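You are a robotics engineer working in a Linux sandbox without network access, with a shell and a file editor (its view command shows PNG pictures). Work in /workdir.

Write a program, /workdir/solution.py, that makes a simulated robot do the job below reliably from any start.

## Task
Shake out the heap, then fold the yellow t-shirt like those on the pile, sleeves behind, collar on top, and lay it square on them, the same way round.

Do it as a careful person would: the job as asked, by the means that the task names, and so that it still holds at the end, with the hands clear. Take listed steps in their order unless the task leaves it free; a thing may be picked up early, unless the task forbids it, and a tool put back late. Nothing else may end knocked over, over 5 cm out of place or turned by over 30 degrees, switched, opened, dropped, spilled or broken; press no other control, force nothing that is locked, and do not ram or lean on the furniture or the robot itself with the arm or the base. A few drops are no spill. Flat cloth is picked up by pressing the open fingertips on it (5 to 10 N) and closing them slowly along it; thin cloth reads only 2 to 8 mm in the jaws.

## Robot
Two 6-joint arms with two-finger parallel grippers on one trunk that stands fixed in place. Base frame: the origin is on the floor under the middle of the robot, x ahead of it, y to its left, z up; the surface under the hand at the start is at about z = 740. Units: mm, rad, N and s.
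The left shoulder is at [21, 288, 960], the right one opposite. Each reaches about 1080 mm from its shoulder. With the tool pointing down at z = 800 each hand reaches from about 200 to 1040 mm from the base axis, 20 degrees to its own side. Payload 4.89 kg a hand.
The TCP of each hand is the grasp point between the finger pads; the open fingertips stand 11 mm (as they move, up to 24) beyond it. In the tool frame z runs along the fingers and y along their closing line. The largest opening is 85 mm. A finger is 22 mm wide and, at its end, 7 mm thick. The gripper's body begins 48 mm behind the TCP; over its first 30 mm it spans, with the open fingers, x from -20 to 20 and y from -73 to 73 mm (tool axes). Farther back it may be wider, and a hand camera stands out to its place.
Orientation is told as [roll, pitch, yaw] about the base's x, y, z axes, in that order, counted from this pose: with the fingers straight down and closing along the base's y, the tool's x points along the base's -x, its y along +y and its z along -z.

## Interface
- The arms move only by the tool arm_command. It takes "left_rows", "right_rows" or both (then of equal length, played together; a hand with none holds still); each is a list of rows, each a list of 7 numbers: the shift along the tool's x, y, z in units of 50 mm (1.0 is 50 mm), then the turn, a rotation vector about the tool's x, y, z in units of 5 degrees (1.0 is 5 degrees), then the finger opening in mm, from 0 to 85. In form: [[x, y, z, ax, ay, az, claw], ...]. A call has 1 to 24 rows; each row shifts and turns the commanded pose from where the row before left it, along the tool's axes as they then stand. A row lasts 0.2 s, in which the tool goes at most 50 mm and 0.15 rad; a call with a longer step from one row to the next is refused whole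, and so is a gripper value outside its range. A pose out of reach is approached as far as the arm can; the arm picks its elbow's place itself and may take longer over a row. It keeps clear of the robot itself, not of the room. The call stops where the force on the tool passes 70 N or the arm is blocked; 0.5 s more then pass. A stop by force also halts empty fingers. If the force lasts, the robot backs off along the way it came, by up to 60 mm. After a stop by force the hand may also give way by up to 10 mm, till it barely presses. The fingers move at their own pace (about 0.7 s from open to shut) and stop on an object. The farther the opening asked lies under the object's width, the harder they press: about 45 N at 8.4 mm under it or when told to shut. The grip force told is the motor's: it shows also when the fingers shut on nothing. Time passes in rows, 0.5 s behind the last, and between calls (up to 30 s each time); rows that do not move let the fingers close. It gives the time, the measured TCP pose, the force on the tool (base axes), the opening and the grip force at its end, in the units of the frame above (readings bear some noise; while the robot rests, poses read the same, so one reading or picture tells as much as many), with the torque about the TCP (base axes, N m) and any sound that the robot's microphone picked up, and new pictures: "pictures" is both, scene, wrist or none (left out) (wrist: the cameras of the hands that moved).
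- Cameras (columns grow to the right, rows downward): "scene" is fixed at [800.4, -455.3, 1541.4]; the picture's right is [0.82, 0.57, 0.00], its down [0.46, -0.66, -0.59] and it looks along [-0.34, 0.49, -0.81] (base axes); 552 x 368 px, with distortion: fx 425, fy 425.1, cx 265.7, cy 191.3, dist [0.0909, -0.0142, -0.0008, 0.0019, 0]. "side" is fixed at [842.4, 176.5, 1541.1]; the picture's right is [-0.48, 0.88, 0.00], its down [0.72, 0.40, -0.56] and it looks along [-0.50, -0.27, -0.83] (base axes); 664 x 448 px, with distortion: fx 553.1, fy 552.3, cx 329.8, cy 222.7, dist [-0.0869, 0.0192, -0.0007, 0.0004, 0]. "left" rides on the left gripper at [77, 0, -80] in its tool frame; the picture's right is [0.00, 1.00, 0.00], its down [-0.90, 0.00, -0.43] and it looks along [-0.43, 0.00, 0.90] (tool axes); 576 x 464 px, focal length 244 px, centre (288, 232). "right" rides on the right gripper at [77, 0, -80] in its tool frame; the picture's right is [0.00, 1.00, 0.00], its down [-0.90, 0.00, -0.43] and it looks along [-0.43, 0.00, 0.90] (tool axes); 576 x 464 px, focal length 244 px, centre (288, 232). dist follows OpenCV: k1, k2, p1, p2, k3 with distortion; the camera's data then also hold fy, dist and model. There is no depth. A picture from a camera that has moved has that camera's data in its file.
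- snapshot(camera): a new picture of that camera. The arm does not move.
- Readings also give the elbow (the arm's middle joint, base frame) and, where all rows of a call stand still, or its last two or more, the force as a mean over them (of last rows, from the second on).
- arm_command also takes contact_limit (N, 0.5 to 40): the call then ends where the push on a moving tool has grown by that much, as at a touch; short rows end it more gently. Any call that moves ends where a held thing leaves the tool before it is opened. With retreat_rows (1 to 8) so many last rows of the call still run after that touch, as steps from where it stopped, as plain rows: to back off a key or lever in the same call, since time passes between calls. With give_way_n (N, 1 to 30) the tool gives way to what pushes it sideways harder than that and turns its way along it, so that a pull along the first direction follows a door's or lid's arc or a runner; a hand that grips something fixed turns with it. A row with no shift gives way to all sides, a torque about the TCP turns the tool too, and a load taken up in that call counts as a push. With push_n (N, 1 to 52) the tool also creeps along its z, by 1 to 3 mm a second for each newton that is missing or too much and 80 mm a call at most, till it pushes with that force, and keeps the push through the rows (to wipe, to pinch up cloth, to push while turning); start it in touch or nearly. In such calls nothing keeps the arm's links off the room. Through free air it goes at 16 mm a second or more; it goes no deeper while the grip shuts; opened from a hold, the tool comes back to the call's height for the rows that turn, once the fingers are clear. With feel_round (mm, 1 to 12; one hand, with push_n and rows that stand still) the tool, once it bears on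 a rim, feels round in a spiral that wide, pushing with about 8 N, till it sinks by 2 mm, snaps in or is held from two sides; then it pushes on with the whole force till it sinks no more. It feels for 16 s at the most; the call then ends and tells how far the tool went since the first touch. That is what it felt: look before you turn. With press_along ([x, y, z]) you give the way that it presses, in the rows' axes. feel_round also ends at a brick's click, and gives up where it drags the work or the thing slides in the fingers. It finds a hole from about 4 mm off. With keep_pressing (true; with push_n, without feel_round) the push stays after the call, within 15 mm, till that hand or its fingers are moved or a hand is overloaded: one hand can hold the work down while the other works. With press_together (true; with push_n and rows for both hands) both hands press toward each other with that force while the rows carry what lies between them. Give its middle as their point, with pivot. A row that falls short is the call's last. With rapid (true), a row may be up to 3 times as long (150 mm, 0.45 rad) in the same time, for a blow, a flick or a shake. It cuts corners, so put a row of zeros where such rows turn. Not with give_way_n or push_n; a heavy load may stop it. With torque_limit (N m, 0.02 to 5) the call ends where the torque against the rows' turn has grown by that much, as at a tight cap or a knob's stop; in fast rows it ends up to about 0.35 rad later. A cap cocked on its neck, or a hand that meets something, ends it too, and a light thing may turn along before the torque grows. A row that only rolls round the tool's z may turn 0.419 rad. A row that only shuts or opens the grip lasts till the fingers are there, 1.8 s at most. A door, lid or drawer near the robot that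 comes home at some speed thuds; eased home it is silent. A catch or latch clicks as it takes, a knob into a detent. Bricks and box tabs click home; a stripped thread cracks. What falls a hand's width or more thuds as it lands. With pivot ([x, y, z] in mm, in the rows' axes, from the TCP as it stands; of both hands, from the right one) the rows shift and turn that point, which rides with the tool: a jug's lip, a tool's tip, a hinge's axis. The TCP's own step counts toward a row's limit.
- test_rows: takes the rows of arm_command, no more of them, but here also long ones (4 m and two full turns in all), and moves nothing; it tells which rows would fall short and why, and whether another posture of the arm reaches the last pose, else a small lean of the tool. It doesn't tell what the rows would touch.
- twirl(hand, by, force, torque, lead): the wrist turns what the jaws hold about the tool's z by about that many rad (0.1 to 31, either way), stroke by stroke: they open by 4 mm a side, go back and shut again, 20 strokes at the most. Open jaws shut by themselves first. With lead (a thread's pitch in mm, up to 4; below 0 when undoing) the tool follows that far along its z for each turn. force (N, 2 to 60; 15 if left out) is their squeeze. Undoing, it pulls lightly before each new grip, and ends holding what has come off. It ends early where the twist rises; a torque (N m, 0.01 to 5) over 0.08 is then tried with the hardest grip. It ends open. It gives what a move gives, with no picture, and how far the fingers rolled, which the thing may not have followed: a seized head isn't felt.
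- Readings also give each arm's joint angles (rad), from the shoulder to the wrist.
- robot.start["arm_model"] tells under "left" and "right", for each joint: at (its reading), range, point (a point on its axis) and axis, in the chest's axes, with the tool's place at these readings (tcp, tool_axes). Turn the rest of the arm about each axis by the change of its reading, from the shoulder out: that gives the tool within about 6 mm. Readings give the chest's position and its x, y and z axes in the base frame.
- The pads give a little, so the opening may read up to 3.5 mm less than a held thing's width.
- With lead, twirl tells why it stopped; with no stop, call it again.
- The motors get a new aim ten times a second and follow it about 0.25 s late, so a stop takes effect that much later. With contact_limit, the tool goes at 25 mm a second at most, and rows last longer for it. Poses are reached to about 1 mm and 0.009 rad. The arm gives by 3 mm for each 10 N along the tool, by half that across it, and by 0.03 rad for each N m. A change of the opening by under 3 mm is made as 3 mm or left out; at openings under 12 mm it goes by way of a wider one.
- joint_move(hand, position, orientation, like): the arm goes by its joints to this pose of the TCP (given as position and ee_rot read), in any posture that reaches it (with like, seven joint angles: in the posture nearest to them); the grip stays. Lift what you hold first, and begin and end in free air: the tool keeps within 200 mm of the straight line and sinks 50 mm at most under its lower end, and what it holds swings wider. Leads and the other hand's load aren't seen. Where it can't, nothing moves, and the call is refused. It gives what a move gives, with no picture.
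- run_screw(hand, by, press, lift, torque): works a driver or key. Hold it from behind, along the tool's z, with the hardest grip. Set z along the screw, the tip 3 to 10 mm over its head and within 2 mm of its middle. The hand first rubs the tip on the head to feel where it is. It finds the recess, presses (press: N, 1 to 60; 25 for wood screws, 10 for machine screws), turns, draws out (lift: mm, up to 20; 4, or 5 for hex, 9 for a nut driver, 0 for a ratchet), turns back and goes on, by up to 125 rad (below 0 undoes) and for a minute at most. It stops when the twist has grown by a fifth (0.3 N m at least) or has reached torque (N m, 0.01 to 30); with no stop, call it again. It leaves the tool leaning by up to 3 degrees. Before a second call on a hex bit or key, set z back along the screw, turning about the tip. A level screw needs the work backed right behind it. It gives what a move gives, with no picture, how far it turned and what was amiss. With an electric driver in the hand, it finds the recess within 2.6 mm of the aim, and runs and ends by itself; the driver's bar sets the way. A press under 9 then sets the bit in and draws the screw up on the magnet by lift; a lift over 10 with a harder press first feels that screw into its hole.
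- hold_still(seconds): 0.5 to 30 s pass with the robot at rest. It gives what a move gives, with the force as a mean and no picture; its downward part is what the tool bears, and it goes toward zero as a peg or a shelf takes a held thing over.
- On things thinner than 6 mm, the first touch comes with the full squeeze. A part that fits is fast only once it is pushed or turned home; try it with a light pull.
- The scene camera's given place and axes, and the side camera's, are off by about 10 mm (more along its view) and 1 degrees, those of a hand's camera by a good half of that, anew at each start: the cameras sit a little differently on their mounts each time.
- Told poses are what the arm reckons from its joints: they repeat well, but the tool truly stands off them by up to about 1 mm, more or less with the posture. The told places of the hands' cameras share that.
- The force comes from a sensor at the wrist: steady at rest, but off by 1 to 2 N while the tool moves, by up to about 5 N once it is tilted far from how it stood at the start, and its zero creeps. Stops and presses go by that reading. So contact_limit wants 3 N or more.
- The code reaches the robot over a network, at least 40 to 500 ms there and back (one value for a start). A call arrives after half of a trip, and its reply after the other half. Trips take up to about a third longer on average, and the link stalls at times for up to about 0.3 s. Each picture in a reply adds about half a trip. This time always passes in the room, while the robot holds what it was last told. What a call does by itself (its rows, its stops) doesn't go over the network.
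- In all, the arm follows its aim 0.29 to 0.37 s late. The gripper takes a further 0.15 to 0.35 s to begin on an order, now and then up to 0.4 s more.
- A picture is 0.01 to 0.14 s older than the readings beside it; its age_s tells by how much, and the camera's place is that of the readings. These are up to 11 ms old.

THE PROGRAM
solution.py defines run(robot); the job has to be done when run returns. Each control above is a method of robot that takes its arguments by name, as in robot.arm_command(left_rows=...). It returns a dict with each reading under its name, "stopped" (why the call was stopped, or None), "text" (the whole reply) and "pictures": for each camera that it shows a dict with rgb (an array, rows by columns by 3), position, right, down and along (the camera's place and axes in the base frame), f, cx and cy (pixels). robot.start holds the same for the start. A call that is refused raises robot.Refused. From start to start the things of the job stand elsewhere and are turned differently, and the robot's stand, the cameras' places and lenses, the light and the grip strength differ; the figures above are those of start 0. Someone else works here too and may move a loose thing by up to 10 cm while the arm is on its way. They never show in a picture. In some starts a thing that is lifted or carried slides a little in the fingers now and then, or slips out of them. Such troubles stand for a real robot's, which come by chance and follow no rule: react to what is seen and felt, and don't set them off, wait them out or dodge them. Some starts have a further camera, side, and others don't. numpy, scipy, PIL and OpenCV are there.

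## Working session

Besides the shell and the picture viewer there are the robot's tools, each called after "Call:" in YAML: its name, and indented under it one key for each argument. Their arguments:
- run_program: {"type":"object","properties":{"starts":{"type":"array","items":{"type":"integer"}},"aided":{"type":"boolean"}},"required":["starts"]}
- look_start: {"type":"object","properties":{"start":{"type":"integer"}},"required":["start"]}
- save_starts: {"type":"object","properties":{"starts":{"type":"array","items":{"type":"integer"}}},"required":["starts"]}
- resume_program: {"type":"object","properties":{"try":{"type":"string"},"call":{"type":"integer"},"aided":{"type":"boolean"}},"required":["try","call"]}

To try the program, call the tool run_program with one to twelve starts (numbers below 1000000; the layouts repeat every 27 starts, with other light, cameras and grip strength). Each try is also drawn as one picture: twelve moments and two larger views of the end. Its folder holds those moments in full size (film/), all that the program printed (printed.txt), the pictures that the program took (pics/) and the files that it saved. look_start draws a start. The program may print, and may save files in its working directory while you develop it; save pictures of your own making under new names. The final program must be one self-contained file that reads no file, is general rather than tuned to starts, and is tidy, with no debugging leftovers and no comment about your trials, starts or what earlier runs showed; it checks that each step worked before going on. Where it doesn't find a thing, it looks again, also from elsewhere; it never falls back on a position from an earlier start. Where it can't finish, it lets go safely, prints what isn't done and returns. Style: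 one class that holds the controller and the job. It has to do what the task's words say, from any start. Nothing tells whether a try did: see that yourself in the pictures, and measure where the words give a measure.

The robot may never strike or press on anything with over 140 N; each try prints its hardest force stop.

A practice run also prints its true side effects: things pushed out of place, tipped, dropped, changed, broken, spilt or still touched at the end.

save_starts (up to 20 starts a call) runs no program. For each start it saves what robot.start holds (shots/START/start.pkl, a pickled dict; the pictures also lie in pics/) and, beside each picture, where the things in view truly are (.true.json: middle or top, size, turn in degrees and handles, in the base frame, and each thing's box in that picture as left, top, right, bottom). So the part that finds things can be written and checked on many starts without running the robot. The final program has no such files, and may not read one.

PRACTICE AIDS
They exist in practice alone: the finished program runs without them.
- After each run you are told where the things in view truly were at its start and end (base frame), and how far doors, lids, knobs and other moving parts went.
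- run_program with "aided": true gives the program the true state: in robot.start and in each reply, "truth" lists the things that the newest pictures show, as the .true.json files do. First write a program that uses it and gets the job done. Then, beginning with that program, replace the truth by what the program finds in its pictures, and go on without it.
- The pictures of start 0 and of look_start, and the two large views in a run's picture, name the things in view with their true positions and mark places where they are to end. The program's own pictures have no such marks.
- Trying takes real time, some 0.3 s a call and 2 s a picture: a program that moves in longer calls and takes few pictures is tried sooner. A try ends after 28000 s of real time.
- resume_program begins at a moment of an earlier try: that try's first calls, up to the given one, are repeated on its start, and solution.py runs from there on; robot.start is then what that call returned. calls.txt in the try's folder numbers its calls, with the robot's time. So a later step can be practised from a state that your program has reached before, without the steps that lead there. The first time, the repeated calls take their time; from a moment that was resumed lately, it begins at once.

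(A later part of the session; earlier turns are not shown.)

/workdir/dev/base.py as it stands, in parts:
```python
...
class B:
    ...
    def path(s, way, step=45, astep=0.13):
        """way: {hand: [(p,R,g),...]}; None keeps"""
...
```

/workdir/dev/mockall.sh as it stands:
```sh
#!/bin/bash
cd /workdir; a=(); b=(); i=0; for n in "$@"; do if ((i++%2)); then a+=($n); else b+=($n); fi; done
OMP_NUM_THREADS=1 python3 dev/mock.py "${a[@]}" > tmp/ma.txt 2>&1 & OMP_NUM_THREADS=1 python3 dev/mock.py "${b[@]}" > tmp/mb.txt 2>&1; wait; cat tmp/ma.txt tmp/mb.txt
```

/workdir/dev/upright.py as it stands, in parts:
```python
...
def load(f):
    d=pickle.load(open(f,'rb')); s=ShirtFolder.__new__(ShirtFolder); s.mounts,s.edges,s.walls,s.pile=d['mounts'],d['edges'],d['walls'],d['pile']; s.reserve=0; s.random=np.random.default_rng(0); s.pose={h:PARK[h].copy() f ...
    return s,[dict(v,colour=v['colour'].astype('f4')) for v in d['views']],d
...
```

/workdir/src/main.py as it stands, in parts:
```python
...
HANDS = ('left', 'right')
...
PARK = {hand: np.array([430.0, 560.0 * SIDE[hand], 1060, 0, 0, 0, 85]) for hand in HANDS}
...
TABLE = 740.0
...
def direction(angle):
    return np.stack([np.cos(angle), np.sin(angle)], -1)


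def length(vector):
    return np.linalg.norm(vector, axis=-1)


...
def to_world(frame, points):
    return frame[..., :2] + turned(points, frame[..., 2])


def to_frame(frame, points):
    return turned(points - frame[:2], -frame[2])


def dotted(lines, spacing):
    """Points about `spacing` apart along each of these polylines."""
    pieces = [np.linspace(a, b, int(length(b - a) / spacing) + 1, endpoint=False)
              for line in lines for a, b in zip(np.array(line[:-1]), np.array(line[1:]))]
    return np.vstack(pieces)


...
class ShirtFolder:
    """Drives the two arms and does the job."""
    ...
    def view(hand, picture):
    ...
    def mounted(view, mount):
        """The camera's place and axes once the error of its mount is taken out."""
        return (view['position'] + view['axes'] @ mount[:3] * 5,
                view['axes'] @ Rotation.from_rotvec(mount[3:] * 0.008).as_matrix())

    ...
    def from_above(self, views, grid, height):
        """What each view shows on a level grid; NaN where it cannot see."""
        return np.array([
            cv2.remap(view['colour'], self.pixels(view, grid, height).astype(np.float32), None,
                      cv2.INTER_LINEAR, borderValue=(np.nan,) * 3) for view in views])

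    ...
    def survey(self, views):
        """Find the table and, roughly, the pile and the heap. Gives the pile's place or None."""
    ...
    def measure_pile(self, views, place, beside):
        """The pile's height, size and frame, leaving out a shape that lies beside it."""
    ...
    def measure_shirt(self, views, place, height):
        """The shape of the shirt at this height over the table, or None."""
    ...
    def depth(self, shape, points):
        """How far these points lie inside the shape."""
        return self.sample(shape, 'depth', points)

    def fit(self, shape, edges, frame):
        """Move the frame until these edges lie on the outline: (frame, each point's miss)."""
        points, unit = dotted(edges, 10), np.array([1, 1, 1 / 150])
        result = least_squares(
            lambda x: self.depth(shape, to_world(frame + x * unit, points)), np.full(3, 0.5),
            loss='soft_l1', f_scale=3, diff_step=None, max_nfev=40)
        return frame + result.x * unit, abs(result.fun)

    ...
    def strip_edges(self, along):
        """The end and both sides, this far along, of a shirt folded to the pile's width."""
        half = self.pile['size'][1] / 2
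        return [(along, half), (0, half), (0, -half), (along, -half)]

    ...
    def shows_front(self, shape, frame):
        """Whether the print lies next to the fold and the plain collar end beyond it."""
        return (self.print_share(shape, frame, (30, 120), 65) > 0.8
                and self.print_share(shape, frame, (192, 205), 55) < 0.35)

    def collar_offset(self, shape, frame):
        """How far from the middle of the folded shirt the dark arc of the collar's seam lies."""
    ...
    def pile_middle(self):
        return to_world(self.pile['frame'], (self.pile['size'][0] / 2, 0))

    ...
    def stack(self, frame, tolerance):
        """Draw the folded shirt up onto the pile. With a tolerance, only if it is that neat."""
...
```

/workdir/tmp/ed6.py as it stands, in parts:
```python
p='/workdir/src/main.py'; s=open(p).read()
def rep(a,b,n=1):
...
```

```bash
cd /workdir; time dev/mockall.sh 2 4 9 18; python3 - <<'E'
import re
a=open('src/main_045b.py').read(); b=open('src/main.py').read()
import sys; sys.path.insert(0,'src')
import main, main_045b, numpy as np
A={k:v for k,v in vars(main_045b).items() if k.isupper()}; B={k:v for k,v in vars(main).items() if k.isupper()}
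print(set(A)^set(B))
print([k for k in A if repr(A[k])!=repr(B[k])])
E
```

```text
4 True sim 227 low 4 2c 4s 14 (610,-250,40) | 2c 2s 15 (835,-25,220) | 2H 7s 43 (785,-300,100) | f2 | f2 | f2 | stack 0s 7 ('right', -1, 0.6, -1) lean 0.8 far 506 push 46 spin 127
4 False sim 196 low 2 2c 4s 14 (610,-250,40) | 2H 9s 29 (860,25,230) | f2 | f1 | f1 | f2 | stack 0s 3 ('right', -1, 0.3, -1) lean 0.8 far 316 push 0 spin 20
18 True sim 272 low -2 2c 3s 12 (685,400,170) | 2c 2s 11 (360,425,350) | 2H 15s 40 (735,400,180) | f2 | f1 | f1 | slide 3s 16 (716,221,153) | f2 | stack 1s 19 ('left', 1, 1.5, -1) lean 0.7 far 826 push 33 spin 242
18 False sim 227 low 6 2c 3s 12 (685,400,170) | 2H 16s 34 (310,400,0) | f2 | f1 | f1 | slide 5s 13 (330,233,1) | f2 | stack 0s 6 ('left', -1, -0.3, -1) lean 0.8 far 488 push 0 spin 91
2 True sim 264 low 2 2c 2s 13 (785,375,160) | 2c 2s 14 (460,400,350) | 2H 16s 36 (835,400,180) | f2 | f1 | f1 | slide 2s 14 (807,242,181) | f2 | stack 0s 16 ('left', -1, -0.9, 1) lean 0.8 far 537 push 77 spin 181
2 False sim 263 low 1 2c 2s 13 (785,375,160) | 2H 15s 33 (460,525,330) | 2H 13s 35 (560,575,280) | f2 | f1 | f1 | slide 2s 13 (443,490,-37) | f2 | stack 0s 8 ('left', -1, -0.6, -1) lean 0.8 far 335 push 0 spin 53
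9 True sim 262 low 4 2c 3s 12 (685,400,170) | 2c 2s 11 (360,425,350) | 2H 12s 24 (760,350,170) | f2 | f1 | f1 | slide 4s 10 (740,255,159) | f2 | stack 1s 11 ('left', -1, -0.6, 1) lean 0.7 far 396 push 24 spin 159
9 False sim 227 low 4 2c 3s 12 (685,400,170) | 2H 14s 29 (335,400,0) | f2 | f1 | f1 | slide 5s 12 (357,337,-12) | f2 | stack 0s 9 ('left', -1, -0.6, -1) lean 0.7 far 382 push 0 spin 70
set()
[]
real	2m3.355s
user	3m42.194s
sys	0m0.743s
```

```bash
cd /workdir; cp src/main.py solution.py; cp src/main.py src/main_046.py; ls runs | tail -14
```

```text
044_start561
044_start566
045_start567
045_start569
045_start571
045_start573
045_start576
045_start578
045_start581
045_start585
045_start586
045_start588
045_start590
045_start593
```

Call:
run_program:
  starts: [594,595,596,597,598,599,600,601,602,603,604,605]
  aided: false

```text
start 594: the program ran to its end; ended at 1486 s after 528 calls; force stops 0; side effects: none; picture: runs/046_start594/film.png
truly, at the start (base frame, mm): yellow tie-dyed t-shirt middle [654.0, -61.0, 774.0], its own corners (two of the hem, then the upper outer ends) [[732.0, -81.0, 742.0], [661.0, -67.0, 741.0], [642.0, 48.0, 741.0], [680.0, -151.0, 741.0]], the middle of its top edge [580.0, -9.0, 748.0], 20% lying open; folded blue t-shirt middle [402.0, -517.0, 771.0], turned -105.0 degrees; folded pink t-shirt middle [407.0, -520.0, 750.0], turned -106.0 degrees
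truly, at the end (base frame, mm): yellow tie-dyed t-shirt middle [391.0, -516.0, 794.0], its own corners (two of the hem, then the upper outer ends) [[469.0, -496.0, 790.0], [451.0, -551.0, 790.0], [383.0, -581.0, 790.0], [383.0, -441.0, 791.0]], the middle of its top edge [511.0, -556.0, 772.0], 30% lying open; folded blue t-shirt middle [395.0, -523.0, 771.0], turned -102.0 degrees; folded pink t-shirt middle [401.0, -528.0, 750.0], turned -103.0 degrees
Starting over: the shirt does not lie square on the pile

start 595: the program ran to its end; ended at 328 s after 141 calls; force stops 0; side effects: none; picture: runs/046_start595/film.png
truly, at the start (base frame, mm): yellow tie-dyed t-shirt middle [622.0, -39.0, 774.0], its own corners (two of the hem, then the upper outer ends) [[698.0, -13.0, 742.0], [631.0, -40.0, 741.0], [553.0, 46.0, 741.0], [692.0, -101.0, 741.0]], the middle of its top edge [531.0, -35.0, 748.0], 20% lying open
truly, at the end (base frame, mm): yellow tie-dyed t-shirt middle [486.0, -577.0, 794.0], its own corners (two of the hem, then the upper outer ends) [[557.0, -539.0, 792.0], [543.0, -624.0, 791.0], [470.0, -661.0, 792.0], [544.0, -537.0, 793.0]], the middle of its top edge [607.0, -601.0, 773.0], 31% lying open; folded blue t-shirt middle [487.0, -577.0, 771.0], turned -95.0 degrees; folded pink t-shirt middle [494.0, -581.0, 750.0], turned -96.0 degrees

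start 596: the program ran to its end; ended at 1012 s after 447 calls; force stops 0; side effects: none; picture: runs/046_start596/film.png
truly, at the start (base frame, mm): yellow tie-dyed t-shirt middle [561.0, 484.0, 774.0], its own corners (two of the hem, then the upper outer ends) [[552.0, 564.0, 742.0], [564.0, 492.0, 741.0], [464.0, 434.0, 741.0], [636.0, 539.0, 741.0]], the middle of its top edge [538.0, 396.0, 748.0], 20% lying open
truly, at the end (base frame, mm): yellow tie-dyed t-shirt middle [980.0, 324.0, 795.0], its own corners (two of the hem, then the upper outer ends) [[918.0, 398.0, 790.0], [996.0, 371.0, 791.0], [1041.0, 327.0, 795.0], [932.0, 362.0, 790.0]], the middle of its top edge [990.0, 445.0, 774.0], 30% lying open
Starting over: the shirt does not lie square on the pile

start 597: the program ran to its end; ended at 465 s after 173 calls; force stops 0; side effects: none; picture: runs/046_start597/film.png
truly, at the start (base frame, mm): yellow tie-dyed t-shirt middle [786.0, 0.0, 774.0], its own corners (two of the hem, then the upper outer ends) [[866.0, 12.0, 742.0], [795.0, -3.0, 741.0], [733.0, 96.0, 741.0], [844.0, -73.0, 741.0]], the middle of its top edge [698.0, 20.0, 748.0], 20% lying open; folded blue t-shirt middle [563.0, -549.0, 771.0], turned -105.0 degrees; folded pink t-shirt middle [569.0, -553.0, 750.0], turned -106.0 degrees
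truly, at the end (base frame, mm): yellow tie-dyed t-shirt middle [554.0, -547.0, 794.0], its own corners (two of the hem, then the upper outer ends) [[643.0, -537.0, 789.0], [608.0, -596.0, 789.0], [581.0, -516.0, 791.0], [580.0, -581.0, 791.0]], the middle of its top edge [670.0, -586.0, 783.0], 30% lying open; folded blue t-shirt middle [563.0, -549.0, 771.0], turned -105.0 degrees; folded pink t-shirt middle [569.0, -553.0, 750.0], turned -106.0 degrees

start 598: the program ran to its end; ended at 823 s after 359 calls; force stops 0; side effects: none; picture: runs/046_start598/film.png
truly, at the start (base frame, mm): yellow tie-dyed t-shirt middle [709.0, 17.0, 774.0], its own corners (two of the hem, then the upper outer ends) [[762.0, 77.0, 742.0], [718.0, 20.0, 741.0], [607.0, 55.0, 741.0], [801.0, -2.0, 741.0]], the middle of its top edge [629.0, -25.0, 748.0], 20% lying open
truly, at the end (base frame, mm): yellow tie-dyed t-shirt middle [969.0, -430.0, 793.0], its own corners (two of the hem, then the upper outer ends) [[1013.0, -346.0, 798.0], [1034.0, -424.0, 791.0], [1047.0, -459.0, 791.0], [891.0, -360.0, 783.0]], the middle of its top edge [1078.0, -377.0, 767.0], 32% lying open
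Starting over: the shirt does not lie square on the pile

start 599: the program ran to its end; ended at 345 s after 136 calls; force stops 0; side effects: none; picture: runs/046_start599/film.png
truly, at the start (base frame, mm): yellow tie-dyed t-shirt middle [646.0, 0.0, 774.0], its own corners (two of the hem, then the upper outer ends) [[704.0, 55.0, 742.0], [655.0, 2.0, 741.0], [548.0, 46.0, 741.0], [736.0, -26.0, 741.0]], the middle of its top edge [563.0, -36.0, 748.0], 20% lying open; folded blue t-shirt middle [858.0, -424.0, 771.0], turned -29.0 degrees; folded pink t-shirt middle [858.0, -414.0, 750.0], turned -30.0 degrees
truly, at the end (base frame, mm): yellow tie-dyed t-shirt middle [846.0, -435.0, 794.0], its own corners (two of the hem, then the upper outer ends) [[829.0, -331.0, 791.0], [906.0, -378.0, 797.0], [913.0, -458.0, 798.0], [803.0, -408.0, 792.0]], the middle of its top edge [902.0, -331.0, 783.0], 30% lying open

start 600: the program ran to its end; ended at 405 s after 178 calls; force stops 0; side effects: none; picture: runs/046_start600/film.png
truly, at the start (base frame, mm): yellow tie-dyed t-shirt middle [767.0, 39.0, 774.0], its own corners (two of the hem, then the upper outer ends) [[811.0, 106.0, 742.0], [774.0, 43.0, 741.0], [660.0, 64.0, 741.0], [860.0, 33.0, 741.0]], the middle of its top edge [692.0, -13.0, 748.0], 20% lying open
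truly, at the end (base frame, mm): yellow tie-dyed t-shirt middle [927.0, -480.0, 795.0], its own corners (two of the hem, then the upper outer ends) [[946.0, -380.0, 790.0], [1001.0, -448.0, 792.0], [958.0, -494.0, 792.0], [946.0, -447.0, 796.0]], the middle of its top edge [1012.0, -407.0, 783.0], 30% lying open

start 601: the program ran to its end; ended at 263 s after 122 calls; force stops 0; side effects: none; picture: runs/046_start601/film.png
truly, at the start (base frame, mm): yellow tie-dyed t-shirt middle [691.0, 26.0, 774.0], its own corners (two of the hem, then the upper outer ends) [[771.0, 35.0, 742.0], [699.0, 23.0, 741.0], [641.0, 123.0, 741.0], [747.0, -49.0, 741.0]], the middle of its top edge [603.0, 49.0, 748.0], 20% lying open; folded blue t-shirt middle [473.0, -422.0, 771.0], turned -82.0 degrees; folded pink t-shirt middle [481.0, -415.0, 750.0], turned -83.0 degrees
truly, at the end (base frame, mm): yellow tie-dyed t-shirt middle [470.0, -424.0, 796.0], its own corners (two of the hem, then the upper outer ends) [[532.0, -396.0, 790.0], [535.0, -453.0, 789.0], [494.0, -488.0, 802.0], [537.0, -375.0, 789.0]], the middle of its top edge [590.0, -421.0, 782.0], 29% lying open; folded blue t-shirt middle [473.0, -422.0, 771.0], turned -82.0 degrees; folded pink t-shirt middle [481.0, -415.0, 750.0], turned -83.0 degrees

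start 602: the program ran to its end; ended at 351 s after 164 calls; force stops 0; side effects: none; picture: runs/046_start602/film.png
truly, at the start (base frame, mm): yellow tie-dyed t-shirt middle [692.0, 108.0, 774.0], its own corners (two of the hem, then the upper outer ends) [[714.0, 185.0, 742.0], [698.0, 115.0, 741.0], [583.0, 98.0, 741.0], [783.0, 132.0, 741.0]], the middle of its top edge [638.0, 35.0, 748.0], 20% lying open
truly, at the end (base frame, mm): yellow tie-dyed t-shirt middle [808.0, -350.0, 794.0], its own corners (two of the hem, then the upper outer ends) [[782.0, -261.0, 789.0], [882.0, -302.0, 792.0], [851.0, -357.0, 801.0], [760.0, -295.0, 794.0]], the middle of its top edge [838.0, -240.0, 772.0], 30% lying open

start 603: the program ran to its end; ended at 688 s after 311 calls; force stops 0; side effects: none; picture: runs/046_start603/film.png
truly, at the start (base frame, mm): yellow tie-dyed t-shirt middle [484.0, 485.0, 774.0], its own corners (two of the hem, then the upper outer ends) [[493.0, 565.0, 742.0], [489.0, 492.0, 741.0], [378.0, 458.0, 741.0], [570.0, 523.0, 741.0]], the middle of its top edge [443.0, 404.0, 748.0], 20% lying open
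truly, at the end (base frame, mm): yellow tie-dyed t-shirt middle [958.0, 301.0, 795.0], its own corners (two of the hem, then the upper outer ends) [[926.0, 377.0, 789.0], [990.0, 360.0, 787.0], [1017.0, 315.0, 800.0], [960.0, 325.0, 786.0]], the middle of its top edge [956.0, 428.0, 777.0], 31% lying open
Starting over: the shirt does not lie square on the pile

start 604: the program ran to its end; ended at 343 s after 159 calls; force stops 0; side effects: none; picture: runs/046_start604/film.png
truly, at the start (base frame, mm): yellow tie-dyed t-shirt middle [705.0, 51.0, 774.0], its own corners (two of the hem, then the upper outer ends) [[777.0, 86.0, 742.0], [714.0, 51.0, 741.0], [626.0, 126.0, 741.0], [782.0, -1.0, 741.0]], the middle of its top edge [614.0, 43.0, 748.0], 20% lying open
truly, at the end (base frame, mm): yellow tie-dyed t-shirt middle [912.0, -401.0, 795.0], its own corners (two of the hem, then the upper outer ends) [[928.0, -300.0, 790.0], [981.0, -367.0, 800.0], [953.0, -437.0, 799.0], [879.0, -350.0, 797.0]], the middle of its top edge [1010.0, -330.0, 782.0], 32% lying open

start 605: the program ran to its end; ended at 684 s after 314 calls; force stops 0; side effects: none; picture: runs/046_start605/film.png
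truly, at the start (base frame, mm): yellow tie-dyed t-shirt middle [636.0, 49.0, 774.0], its own corners (two of the hem, then the upper outer ends) [[690.0, 109.0, 742.0], [644.0, 52.0, 741.0], [534.0, 89.0, 741.0], [727.0, 30.0, 741.0]], the middle of its top edge [555.0, 8.0, 748.0], 20% lying open
truly, at the end (base frame, mm): yellow tie-dyed t-shirt middle [855.0, -436.0, 793.0], its own corners (two of the hem, then the upper outer ends) [[890.0, -356.0, 788.0], [925.0, -389.0, 792.0], [853.0, -441.0, 793.0], [772.0, -378.0, 757.0]], the middle of its top edge [944.0, -349.0, 783.0], 31% lying open
Starting over: the shirt is not folded neatly
```

```bash
cd /workdir; ls runs/046_start595 runs/046_start595/film; ls runs/046_start595/pics | tail -8; cat dev/ends.py; cat runs/046_start595/printed.txt; tail -5 runs/046_start595/calls.txt
```

```text
runs/046_start595:
calls.txt
film
film.png
pics
printed.txt
solution.py

runs/046_start595/film:
00_0s.png
01_20s.png
02_37s.png
03_58s.png
04_80s.png
05_107s.png
06_133s.png
07_173s.png
08_212s.png
09_238s.png
10_282s.png
11_328s.png
150_right.json
150_right.png
153_right.json
153_right.png
167_right.json
167_right.png
170_right.json
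170_right.png
"ends.py run [starts]: packet before and after the transfer, upright, with the pile's outline"
import sys,os; sys.path.insert(0,'/workdir/dev')
from upright import *
def one(f,frame,z,tag,cell=0.8):
    s,views,d=load(f); A,U=np.meshgrid(np.arange(290,-50,-cell),np.arange(160,-160,-cell),indexing='ij'); g=to_world(frame,np.stack([A,U],-1)); L=s.from_above(views,g,z)
    w=np.array([1/(length(g-s.mounted(v,s.mounts[v['hand']])[0][:2])+30)**6 for v in views])[...,None]*~np.isnan(L)
    im=np.nan_to_num(np.nansum(L*w,0)/w.sum(0)); im=(im*min(1.6,200/np.percentile(im,80))).clip(0,255).astype('u1')[...,::-1].copy()
    P=lambda a,u:(int((160-u)/cell),int((290-a)/cell))
    cv2.rectangle(im,P(-3,94.5),P(226,-94.5),(255,0,0),1); cv2.putText(im,tag,(4,16),0,0.55,(0,0,255),2); return im
if __name__=='__main__':
    run=sys.argv[1]; ims=[]
    for d in [f'runs/{run}_start{n}' for n in sys.argv[2:]] or sorted(glob.glob(f'runs/{run}_*')):
        log=open(d+'/log.txt').read().split('\n')
        if not any(l.startswith('SUM seen') for l in log): continue
        fs=sorted(glob.glob(d+'/v*.pkl')); pile=load(fs[-1])[2]['pile']
        k=max(i for i,l in enumerate(log) if l.startswith('SUM packet')); fit=[l for l in log[:k] if l.startswith('   fit')][-1]; f=np.array(fit[fit.index('[')+1:fit.index(']')].split(),float)/(1,1,57.3)
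        pk=[x for x in fs if length(pickle.load(open(x,'rb'))['place']-to_world(f,(111,0)))<100][-1]
        ims.append(np.vstack([one(pk,f,760,d[5:]),one(fs[-1],pile['frame'],802,'')]))
    while len(ims)%5 and len(ims)>5: ims.append(0*ims[0])
    cv2.imwrite('tmp/v.jpg',np.vstack([np.hstack(ims[i:i+5]) for i in range(0,len(ims),5)]))
137 321.5 s snapshot
138 324.8 s arm_command
139 325.9 s hold_still
140 326.0 s snapshot
141 328.3 s arm_command
```

View /workdir/runs/046_start605/film.png

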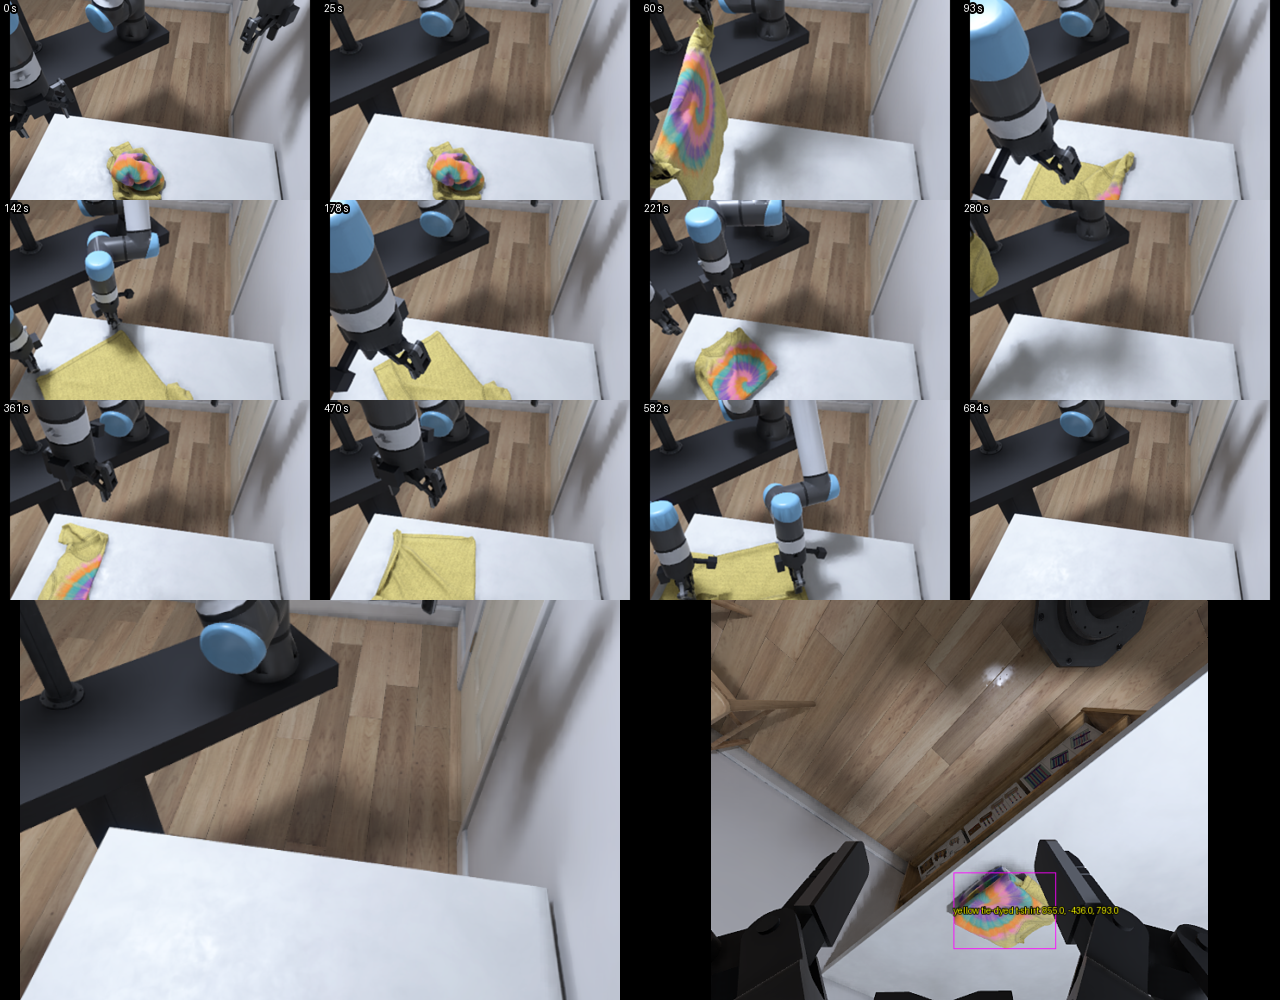

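```bash
cd /workdir; cat runs/046_start595/pics/170_right.json; echo; ls runs/046_start595/pics | tr '\n' ' '; cat dev/upright.py | head -30; python3 - <<'E'
import pickle
LS=pickle.load(open('/workdir/dev/layouts.pkl','rb'))
for n in range(12): print(n, LS[n]['pile'], LS[n]['heap'])
E
```

```text
{"position": [438.2, -705.9, 1214.1], "right": [-0.9397, 0.342, 0.0065], "down": [0.3116, 0.848, 0.4286], "along": [0.1411, 0.4048, -0.9035], "f": 243.8, "cx": 288.0, "cy": 232.0, "age_s": 0.026}
000_left.json 000_left.png 000_right.json 000_right.png 000_scene.json 000_scene.png 000_side.json 000_side.png 003_left.json 003_left.png 004_right.json 004_right.png 008_left.json 008_left.png 009_right.json 009_right.png 012_left.json 012_left.png 013_right.json 013_right.png 017_left.json 017_left.png 018_right.json 018_right.png 022_right.json 022_right.png 026_right.json 026_right.png 030_right.json 030_right.png 034_right.json 034_right.png 056_right.json 056_right.png 059_right.json 059_right.png 077_right.json 077_right.png 081_right.json 081_right.png 098_right.json 098_right.png 102_right.json 102_right.png 113_right.json 113_right.png 117_right.json 117_right.png 128_right.json 128_right.png 132_right.json 132_right.png 143_right.json 143_right.png 146_right.json 146_right.png 150_right.json 150_right.png 153_right.json 153_right.png 167_right.json 167_right.png 170_right.json 170_right.png import sys,glob,pickle,warnings; sys.path[:0]=['/workdir/dev','/workdir/src']; warnings.simplefilter('ignore')
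from main import *
def load(f):
    d=pickle.load(open(f,'rb')); s=ShirtFolder.__new__(ShirtFolder); s.mounts,s.edges,s.walls,s.pile=d['mounts'],d['edges'],d['walls'],d['pile']; s.reserve=0; s.random=np.random.default_rng(0); s.pose={h:PARK[h].copy() for h in HANDS}
    return s,[dict(v,colour=v['colour'].astype('f4')) for v in d['views']],d
def upright(f,frame,a=(-30,470),u=260,z=745,cell=1.25):
    s,views,d=load(f); A,U=np.meshgrid(np.arange(a[1],a[0],-cell),np.arange(u,-u,-cell),indexing='ij'); g=to_world(frame,np.stack([A,U],-1)); L=s.from_above(views,g,z)
    w=np.array([1/(length(g-s.mounted(v,s.mounts[v['hand']])[0][:2])+30)**6 for v in views])[...,None]*~np.isnan(L)
    im=np.nan_to_num(np.nansum(L*w,0)/w.sum(0)).clip(0,255).astype('u1')[...,::-1].copy()
    for x in (94.5,-94.5): im[::4,int((u-x)/cell)]=(255,0,0)
    cv2.putText(im,f[5:8]+f[14:17]+f[-8:-4],(4,16),0,0.55,(0,0,255),2); return im
def frames(d):
    "shirt frame after each look, from the log"
    out={};k=0
    import re
    for l in open(d+'/log.txt'):
        if l.startswith('   T') : pass
    return out
0 {'frame': array([ 290.47526785, -484.42018465,    6.02106541]), 'size': array([223., 186.]), 'top': 776.0} [657. -54.]
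1 {'frame': array([ 371.59998315, -567.115193  ,    6.20173332]), 'size': array([223., 186.]), 'top': 776.0} [622. -34.]
2 {'frame': array([974.        , 209.        ,   1.57079633]), 'size': array([223., 186.]), 'top': 776.0} [552. 485.]
3 {'frame': array([ 451.46058663, -518.33226552,    6.02586163]), 'size': array([223., 186.]), 'top': 776.0} [790.   9.]
4 {'frame': array([ 8.73461297e+02, -4.93228838e+02,  5.94213624e-01]), 'size': array([223., 186.]), 'top': 776.0} [704.  14.]
5 {'frame': array([ 804.01453011, -523.47336766,    1.07144963]), 'size': array([223., 186.]), 'top': 776.0} [645.  -2.]
6 {'frame': array([ 8.49485388e+02, -5.53963153e+02,  7.32815113e-01]), 'size': array([223., 186.]), 'top': 776.0} [767.  39.]
7 {'frame': array([ 3.60255823e+02, -4.37265792e+02,  1.38639739e-01]), 'size': array([223., 186.]), 'top': 776.0} [692.  34.]
8 {'frame': array([ 787.95624461, -468.87085844,    1.35970299]), 'size': array([223., 186.]), 'top': 776.0} [685. 110.]
9 {'frame': array([964.39871542, 191.809208  ,   1.70943607]), 'size': array([223., 186.]), 'top': 776.0} [478. 490.]
10 {'frame': array([ 8.35628527e+02, -4.78827851e+02,  7.43169816e-01]), 'size': array([223., 186.]), 'top': 776.0} [706.  52.]
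11 {'frame': array([ 795.79309124, -516.41703196,    0.85773554]), 'size': array([223., 186.]), 'top': 776.0} [636.  46.]
```

```bash
cd /workdir; cat > dev/ends2.py <<'E'
"ends2.py run [starts]: replay perception from the saved pictures; last look on the pile, upright"
import sys,glob,json,os,pickle,warnings; sys.path[:0]=['/workdir/dev','/workdir/src']; warnings.simplefilter('ignore')
from main import *
np.set_printoptions(precision=1,suppress=True,linewidth=200)
def views_of(d):
    out=[]
    for f in sorted(glob.glob(d+'/pics/*_left.png')+glob.glob(d+'/pics/*_right.png'),key=lambda f:int(os.path.basename(f).split('_')[0])):
        j=json.load(open(f[:-4]+'.json')); j['rgb']=cv2.imread(f)[...,::-1].copy(); v=ShirtFolder.view(f[:-4].split('_')[-1],j); v['name']=os.path.basename(f); out.append(v)
    return out
def setup(d):
    V=views_of(d); s=ShirtFolder.__new__(ShirtFolder); s.mounts={h:np.zeros(6) for h in HANDS}; s.pile=None; s.reserve=0; s.lays=[]; s.random=np.random.default_rng(0); s.pose={h:PARK[h].copy() for h in HANDS}
    c=f"tmp/setup_{os.path.basename(d)}.pkl"
    if os.path.exists(c): s.mounts,s.edges,s.walls,s.pile,s.shirt_place=pickle.load(open(c,'rb'))
    else:
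        p=s.survey(V[:10]); s.pile=s.measure_pile(V[10:12],p,None); pickle.dump((s.mounts,s.edges,s.walls,s.pile,s.shirt_place),open(c,'wb'))
    return s,V
def one(s,views,frame,z,tag,cell=0.8,a=(-50,290),u=160,blend=6):
    A,U=np.meshgrid(np.arange(a[1],a[0],-cell),np.arange(u,-u,-cell),indexing='ij'); g=to_world(frame,np.stack([A,U],-1)); L=s.from_above(views,g,z)
    w=np.array([1/(length(g-s.mounted(v,s.mounts[v['hand']])[0][:2])+30)**blend for v in views])[...,None]*~np.isnan(L)
    im=np.nan_to_num(np.nansum(L*w,0)/w.sum(0)); im=(im*min(1.6,200/np.percentile(im,80))).clip(0,255).astype('u1')[...,::-1].copy()
    P=lambda x,y:(int((u-y)/cell),int((a[1]-x)/cell))
    cv2.rectangle(im,P(-3,94.5),P(226,-94.5),(255,0,0),1); cv2.putText(im,tag,(4,16),0,0.55,(0,0,255),2); return im
def metrics(s,views):
    place=s.pile_middle(); shape=s.measure_shirt(views,place,s.pile['top']-TABLE+28)
    if shape is None: return None
    (long,wide),frame=s.pile['size'],s.pile['frame']
    edges=dotted([[(55,wide/2),(185,wide/2)],[(55,-wide/2),(185,-wide/2)],[(8,50),(8,-55)]],10)
    m=s.depth(shape,to_world(frame,edges)); low,high=np.percentile(to_frame(frame,shape['cells']),(0.3,99.7),axis=0)
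    return f"miss {m.min():.0f}..{m.max():.0f} off {np.r_[low-(0,-wide/2),high-(long,wide/2)]} collar {s.collar_offset(shape,frame)} front {s.shows_front(shape,frame)}"
def grid_out(ims,n=4,path='tmp/v.jpg'):
    while len(ims)%n: ims.append(0*ims[0])
    cv2.imwrite(path,np.vstack([np.hstack(ims[i:i+n]) for i in range(0,len(ims),n)]))
if __name__=='__main__':
    run=sys.argv[1]; ims=[]
    for d in [f'runs/{run}_start{n}' for n in sys.argv[2:]] or sorted(glob.glob(f'runs/{run}_*')):
        s,V=setup(d); first=s.pile
        again=s.measure_pile(V[-4:-2],s.pile_middle(),None)
        if again and abs(again['size']-first['size']).max()<10: s.pile=again
        print(d[5:],'pile',s.pile_middle(),np.degrees(s.pile['frame'][2]).round(),s.pile['size'],s.pile['top'],'moved',length(s.pile_middle()-to_world(first['frame'],(first['size'][0]/2,0))).round(),metrics(s,V[-2:]),flush=True)
        ims.append(one(s,V[-2:],s.pile['frame'],802,d[5:]))
    grid_out(ims)
E
python3 dev/ends2.py 046
```

```text
046_start594 pile [ 395.6 -515.1] 346.0 [224.3 187. ] 770.0 moved 3.0 miss -9..1 off [ 0.6  0.8  9.1 -5.7] collar -3 front True
046_start595 pile [ 483.5 -576.9] 354.0 [224.9 185.8] 772.0 moved 0.0 miss -7..9 off [ 6.6 -5.6  7.4  0.6] collar -18 front True
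046_start596 pile [973.6 320.9] 90.0 [224. 186.] 774.0 moved 1.0 miss -14..9 off [ 8. -7. 14.  7.] collar -21 front True
046_start597 pile [ 560.  -548.4] 346.0 [223.6 185.6] 774.0 moved 1.0 miss -2..10 off [ 4.9 -7.6  1.9  3.8] collar 0 front True
046_start598 pile [ 963.7 -432.9] 34.0 [220.5 188.3] 774.0 moved 0.0 miss -6..11 off [ 7.6 -4.   5.7 12.9] collar -18 front True
046_start599 pile [ 856.5 -427. ] 61.0 [222.2 187.6] 776.0 moved 1.0 miss -10..15 off [ -3.5  -0.9 -10.2  11.4] collar 9 front True
046_start600 pile [ 930.8 -481.6] 43.0 [222.3 187.3] 774.0 moved 0.0 miss -8..16 off [11.4  1.1 -4.8 11.7] collar -3 front True
046_start601 pile [ 469.9 -422. ] 7.0 [224.3 185. ] 772.0 moved 1.0 miss -7..7 off [ 5.1 -2.5  4.2  0.9] collar -15 front True
046_start602 pile [ 810.6 -356.6] 76.0 [225.4 190.9] 768.0 moved 0.0 miss -11..5 off [16.7  6.2 -1.1  3. ] collar -3 front True
046_start603 pile [949.2 303.3] 97.0 [224.1 186.5] 772.0 moved 0.0 miss -14..16 off [  1.4 -12.1   6.6  -1.6] collar -18 front True
046_start604 pile [ 918.7 -402.6] 44.0 [221.6 187.4] 776.0 moved 0.0 miss -3..14 off [ 8.4 -0.5  1.6 10.1] collar -3 front True
046_start605 pile [ 869.8 -431.8] 49.0 [223.4 188.2] 774.0 moved 1.0 miss -2..12 off [ 3.  -1.4 -6.8  8.4] collar 0 front True
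```

View /workdir/tmp/v.jpg

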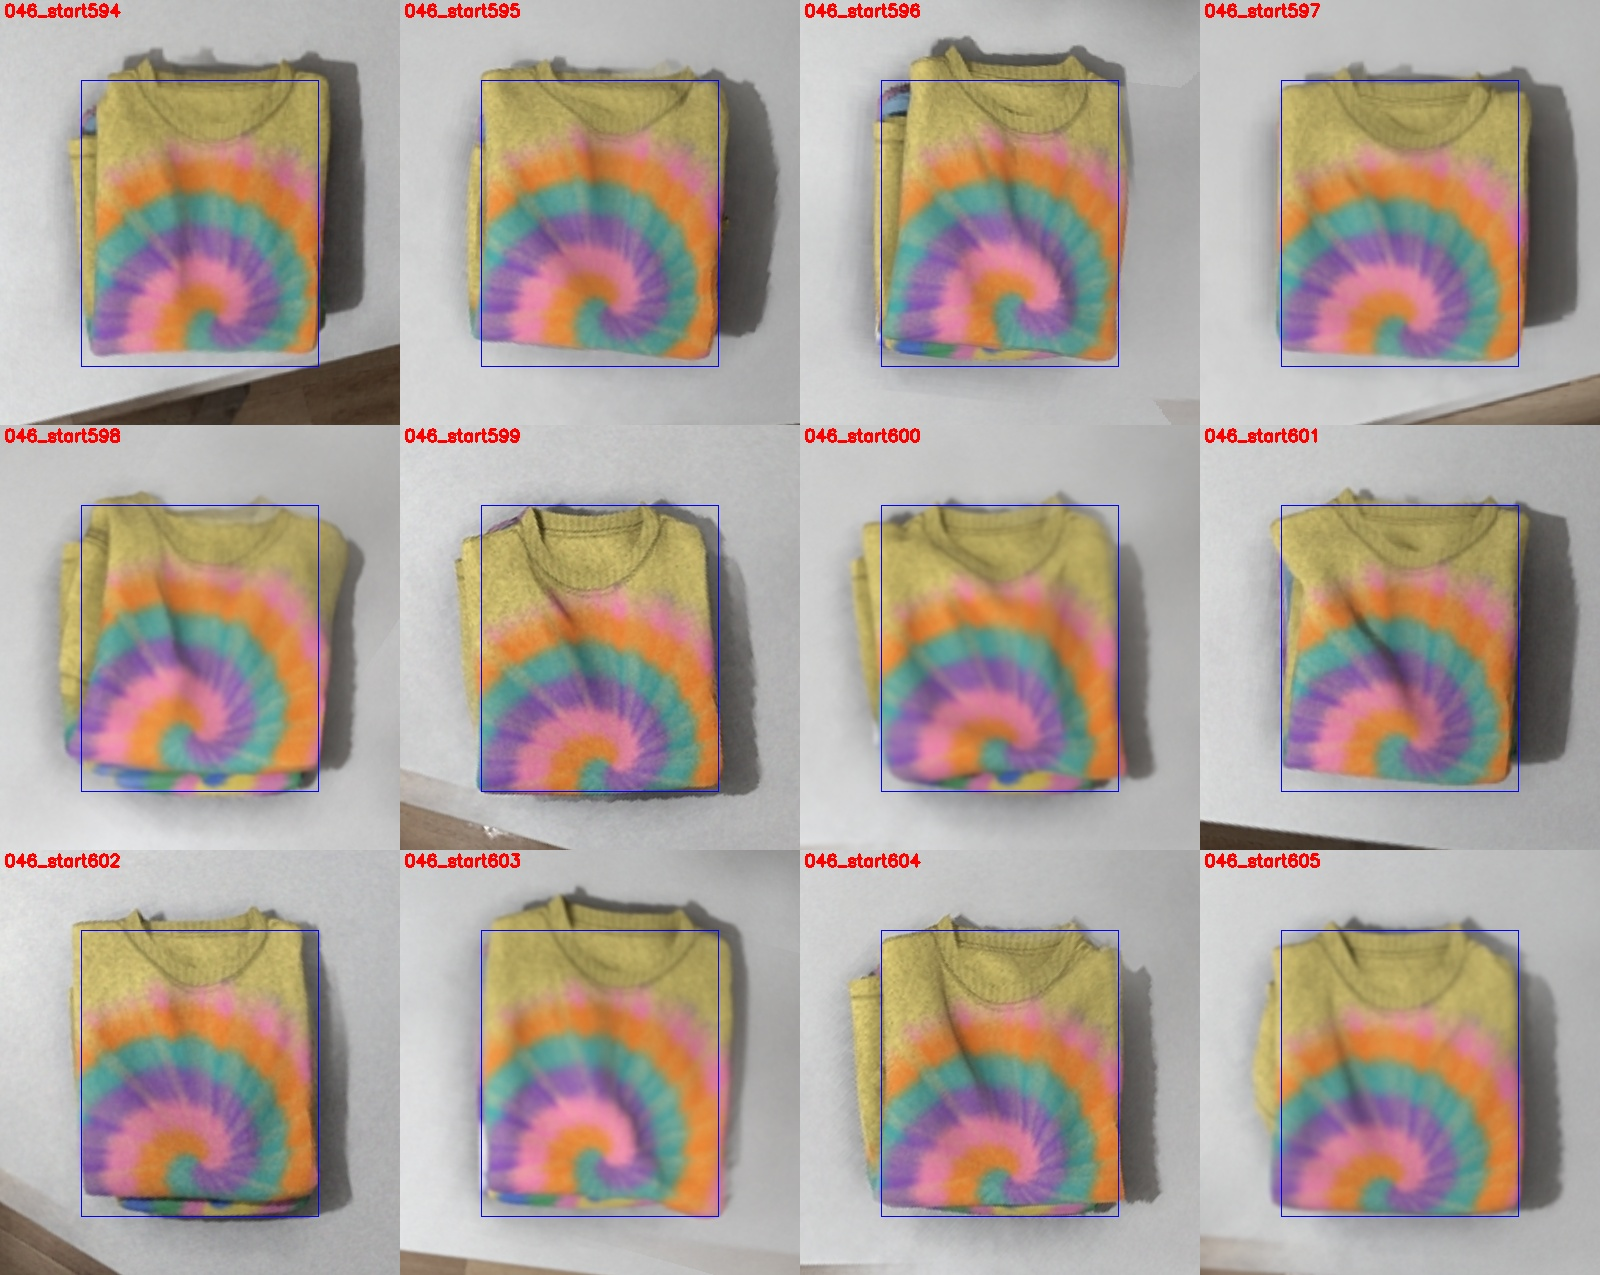

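```bash
cd /workdir; cat > dev/packs2.py <<'E'
import sys; sys.path.insert(0,'/workdir/dev')
from ends2 import *
def packet(s,views):
    # find the folded shirt in these two views
    place=np.mean([v['position'][:2] for v in views],0)
    shape=s.measure_shirt(views,place,20); c=shape['cells']; mid=c.mean(0)
    (m,sides,a)=cv2.minAreaRect(c.astype('f4')); a=np.radians(a)
    d=c[~shape['printed']].mean(0)-c[shape['printed']].mean(0)
    a=max(a+np.arange(4)*np.pi/2,key=lambda t:direction(t)@d)
    f=np.r_[np.array(m)-111*direction(a),a]
    return shape,s.fit(shape,[s.strip_edges(180)],f)[0]
if __name__=='__main__':
    run=sys.argv[1]; ims=[]
    for d in [f'runs/{run}_start{n}' for n in sys.argv[2:]] or sorted(glob.glob(f'runs/{run}_*')):
        s,V=setup(d); shape,f=packet(s,V[-6:-4]); print(d,f,[v['name'] for v in V[-6:]])
        ims.append(one(s,V[-6:-4],f,758,d[5:]))
    grid_out(ims)
E
python3 dev/packs2.py 046
```

```text
runs/046_start594 [ 538.5 -140.     3.1] ['562_right.png', '565_right.png', '568_right.png', '571_right.png', '584_right.png', '587_right.png']
runs/046_start595 [ 559.2 -109.4    2.9] ['143_right.png', '146_right.png', '150_right.png', '153_right.png', '167_right.png', '170_right.png']
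runs/046_start596 [612.5 348.8   5.5] ['474_left.png', '477_left.png', '480_left.png', '484_left.png', '496_left.png', '499_left.png']
runs/046_start597 [ 632.  -108.     1.7] ['183_right.png', '186_right.png', '190_right.png', '193_right.png', '205_right.png', '208_right.png']
runs/046_start598 [821.3 -81.2   1.2] ['382_left.png', '385_left.png', '389_right.png', '392_right.png', '403_right.png', '406_right.png']
runs/046_start599 [ 626.7 -108.5    3.8] ['137_right.png', '141_right.png', '144_right.png', '147_right.png', '161_right.png', '165_right.png']
runs/046_start600 [ 665.4 -101.4    3.3] ['186_right.png', '189_right.png', '193_right.png', '196_right.png', '209_right.png', '213_right.png']
runs/046_start601 [613.6 -40.    6. ] ['121_right.png', '124_right.png', '128_right.png', '131_right.png', '144_right.png', '147_right.png']
runs/046_start602 [743.2  25.1   5.9] ['171_right.png', '174_right.png', '177_right.png', '180_right.png', '193_right.png', '196_right.png']
runs/046_start603 [503.4 422.5   3. ] ['331_left.png', '334_left.png', '337_left.png', '341_left.png', '352_left.png', '355_left.png']
runs/046_start604 [676.3 -88.    4.8] ['165_right.png', '168_right.png', '172_right.png', '175_right.png', '188_right.png', '192_right.png']
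runs/046_start605 [637.3 -53.3   1.3] ['333_left.png', '336_left.png', '340_right.png', '343_right.png', '354_right.png', '358_right.png']
```

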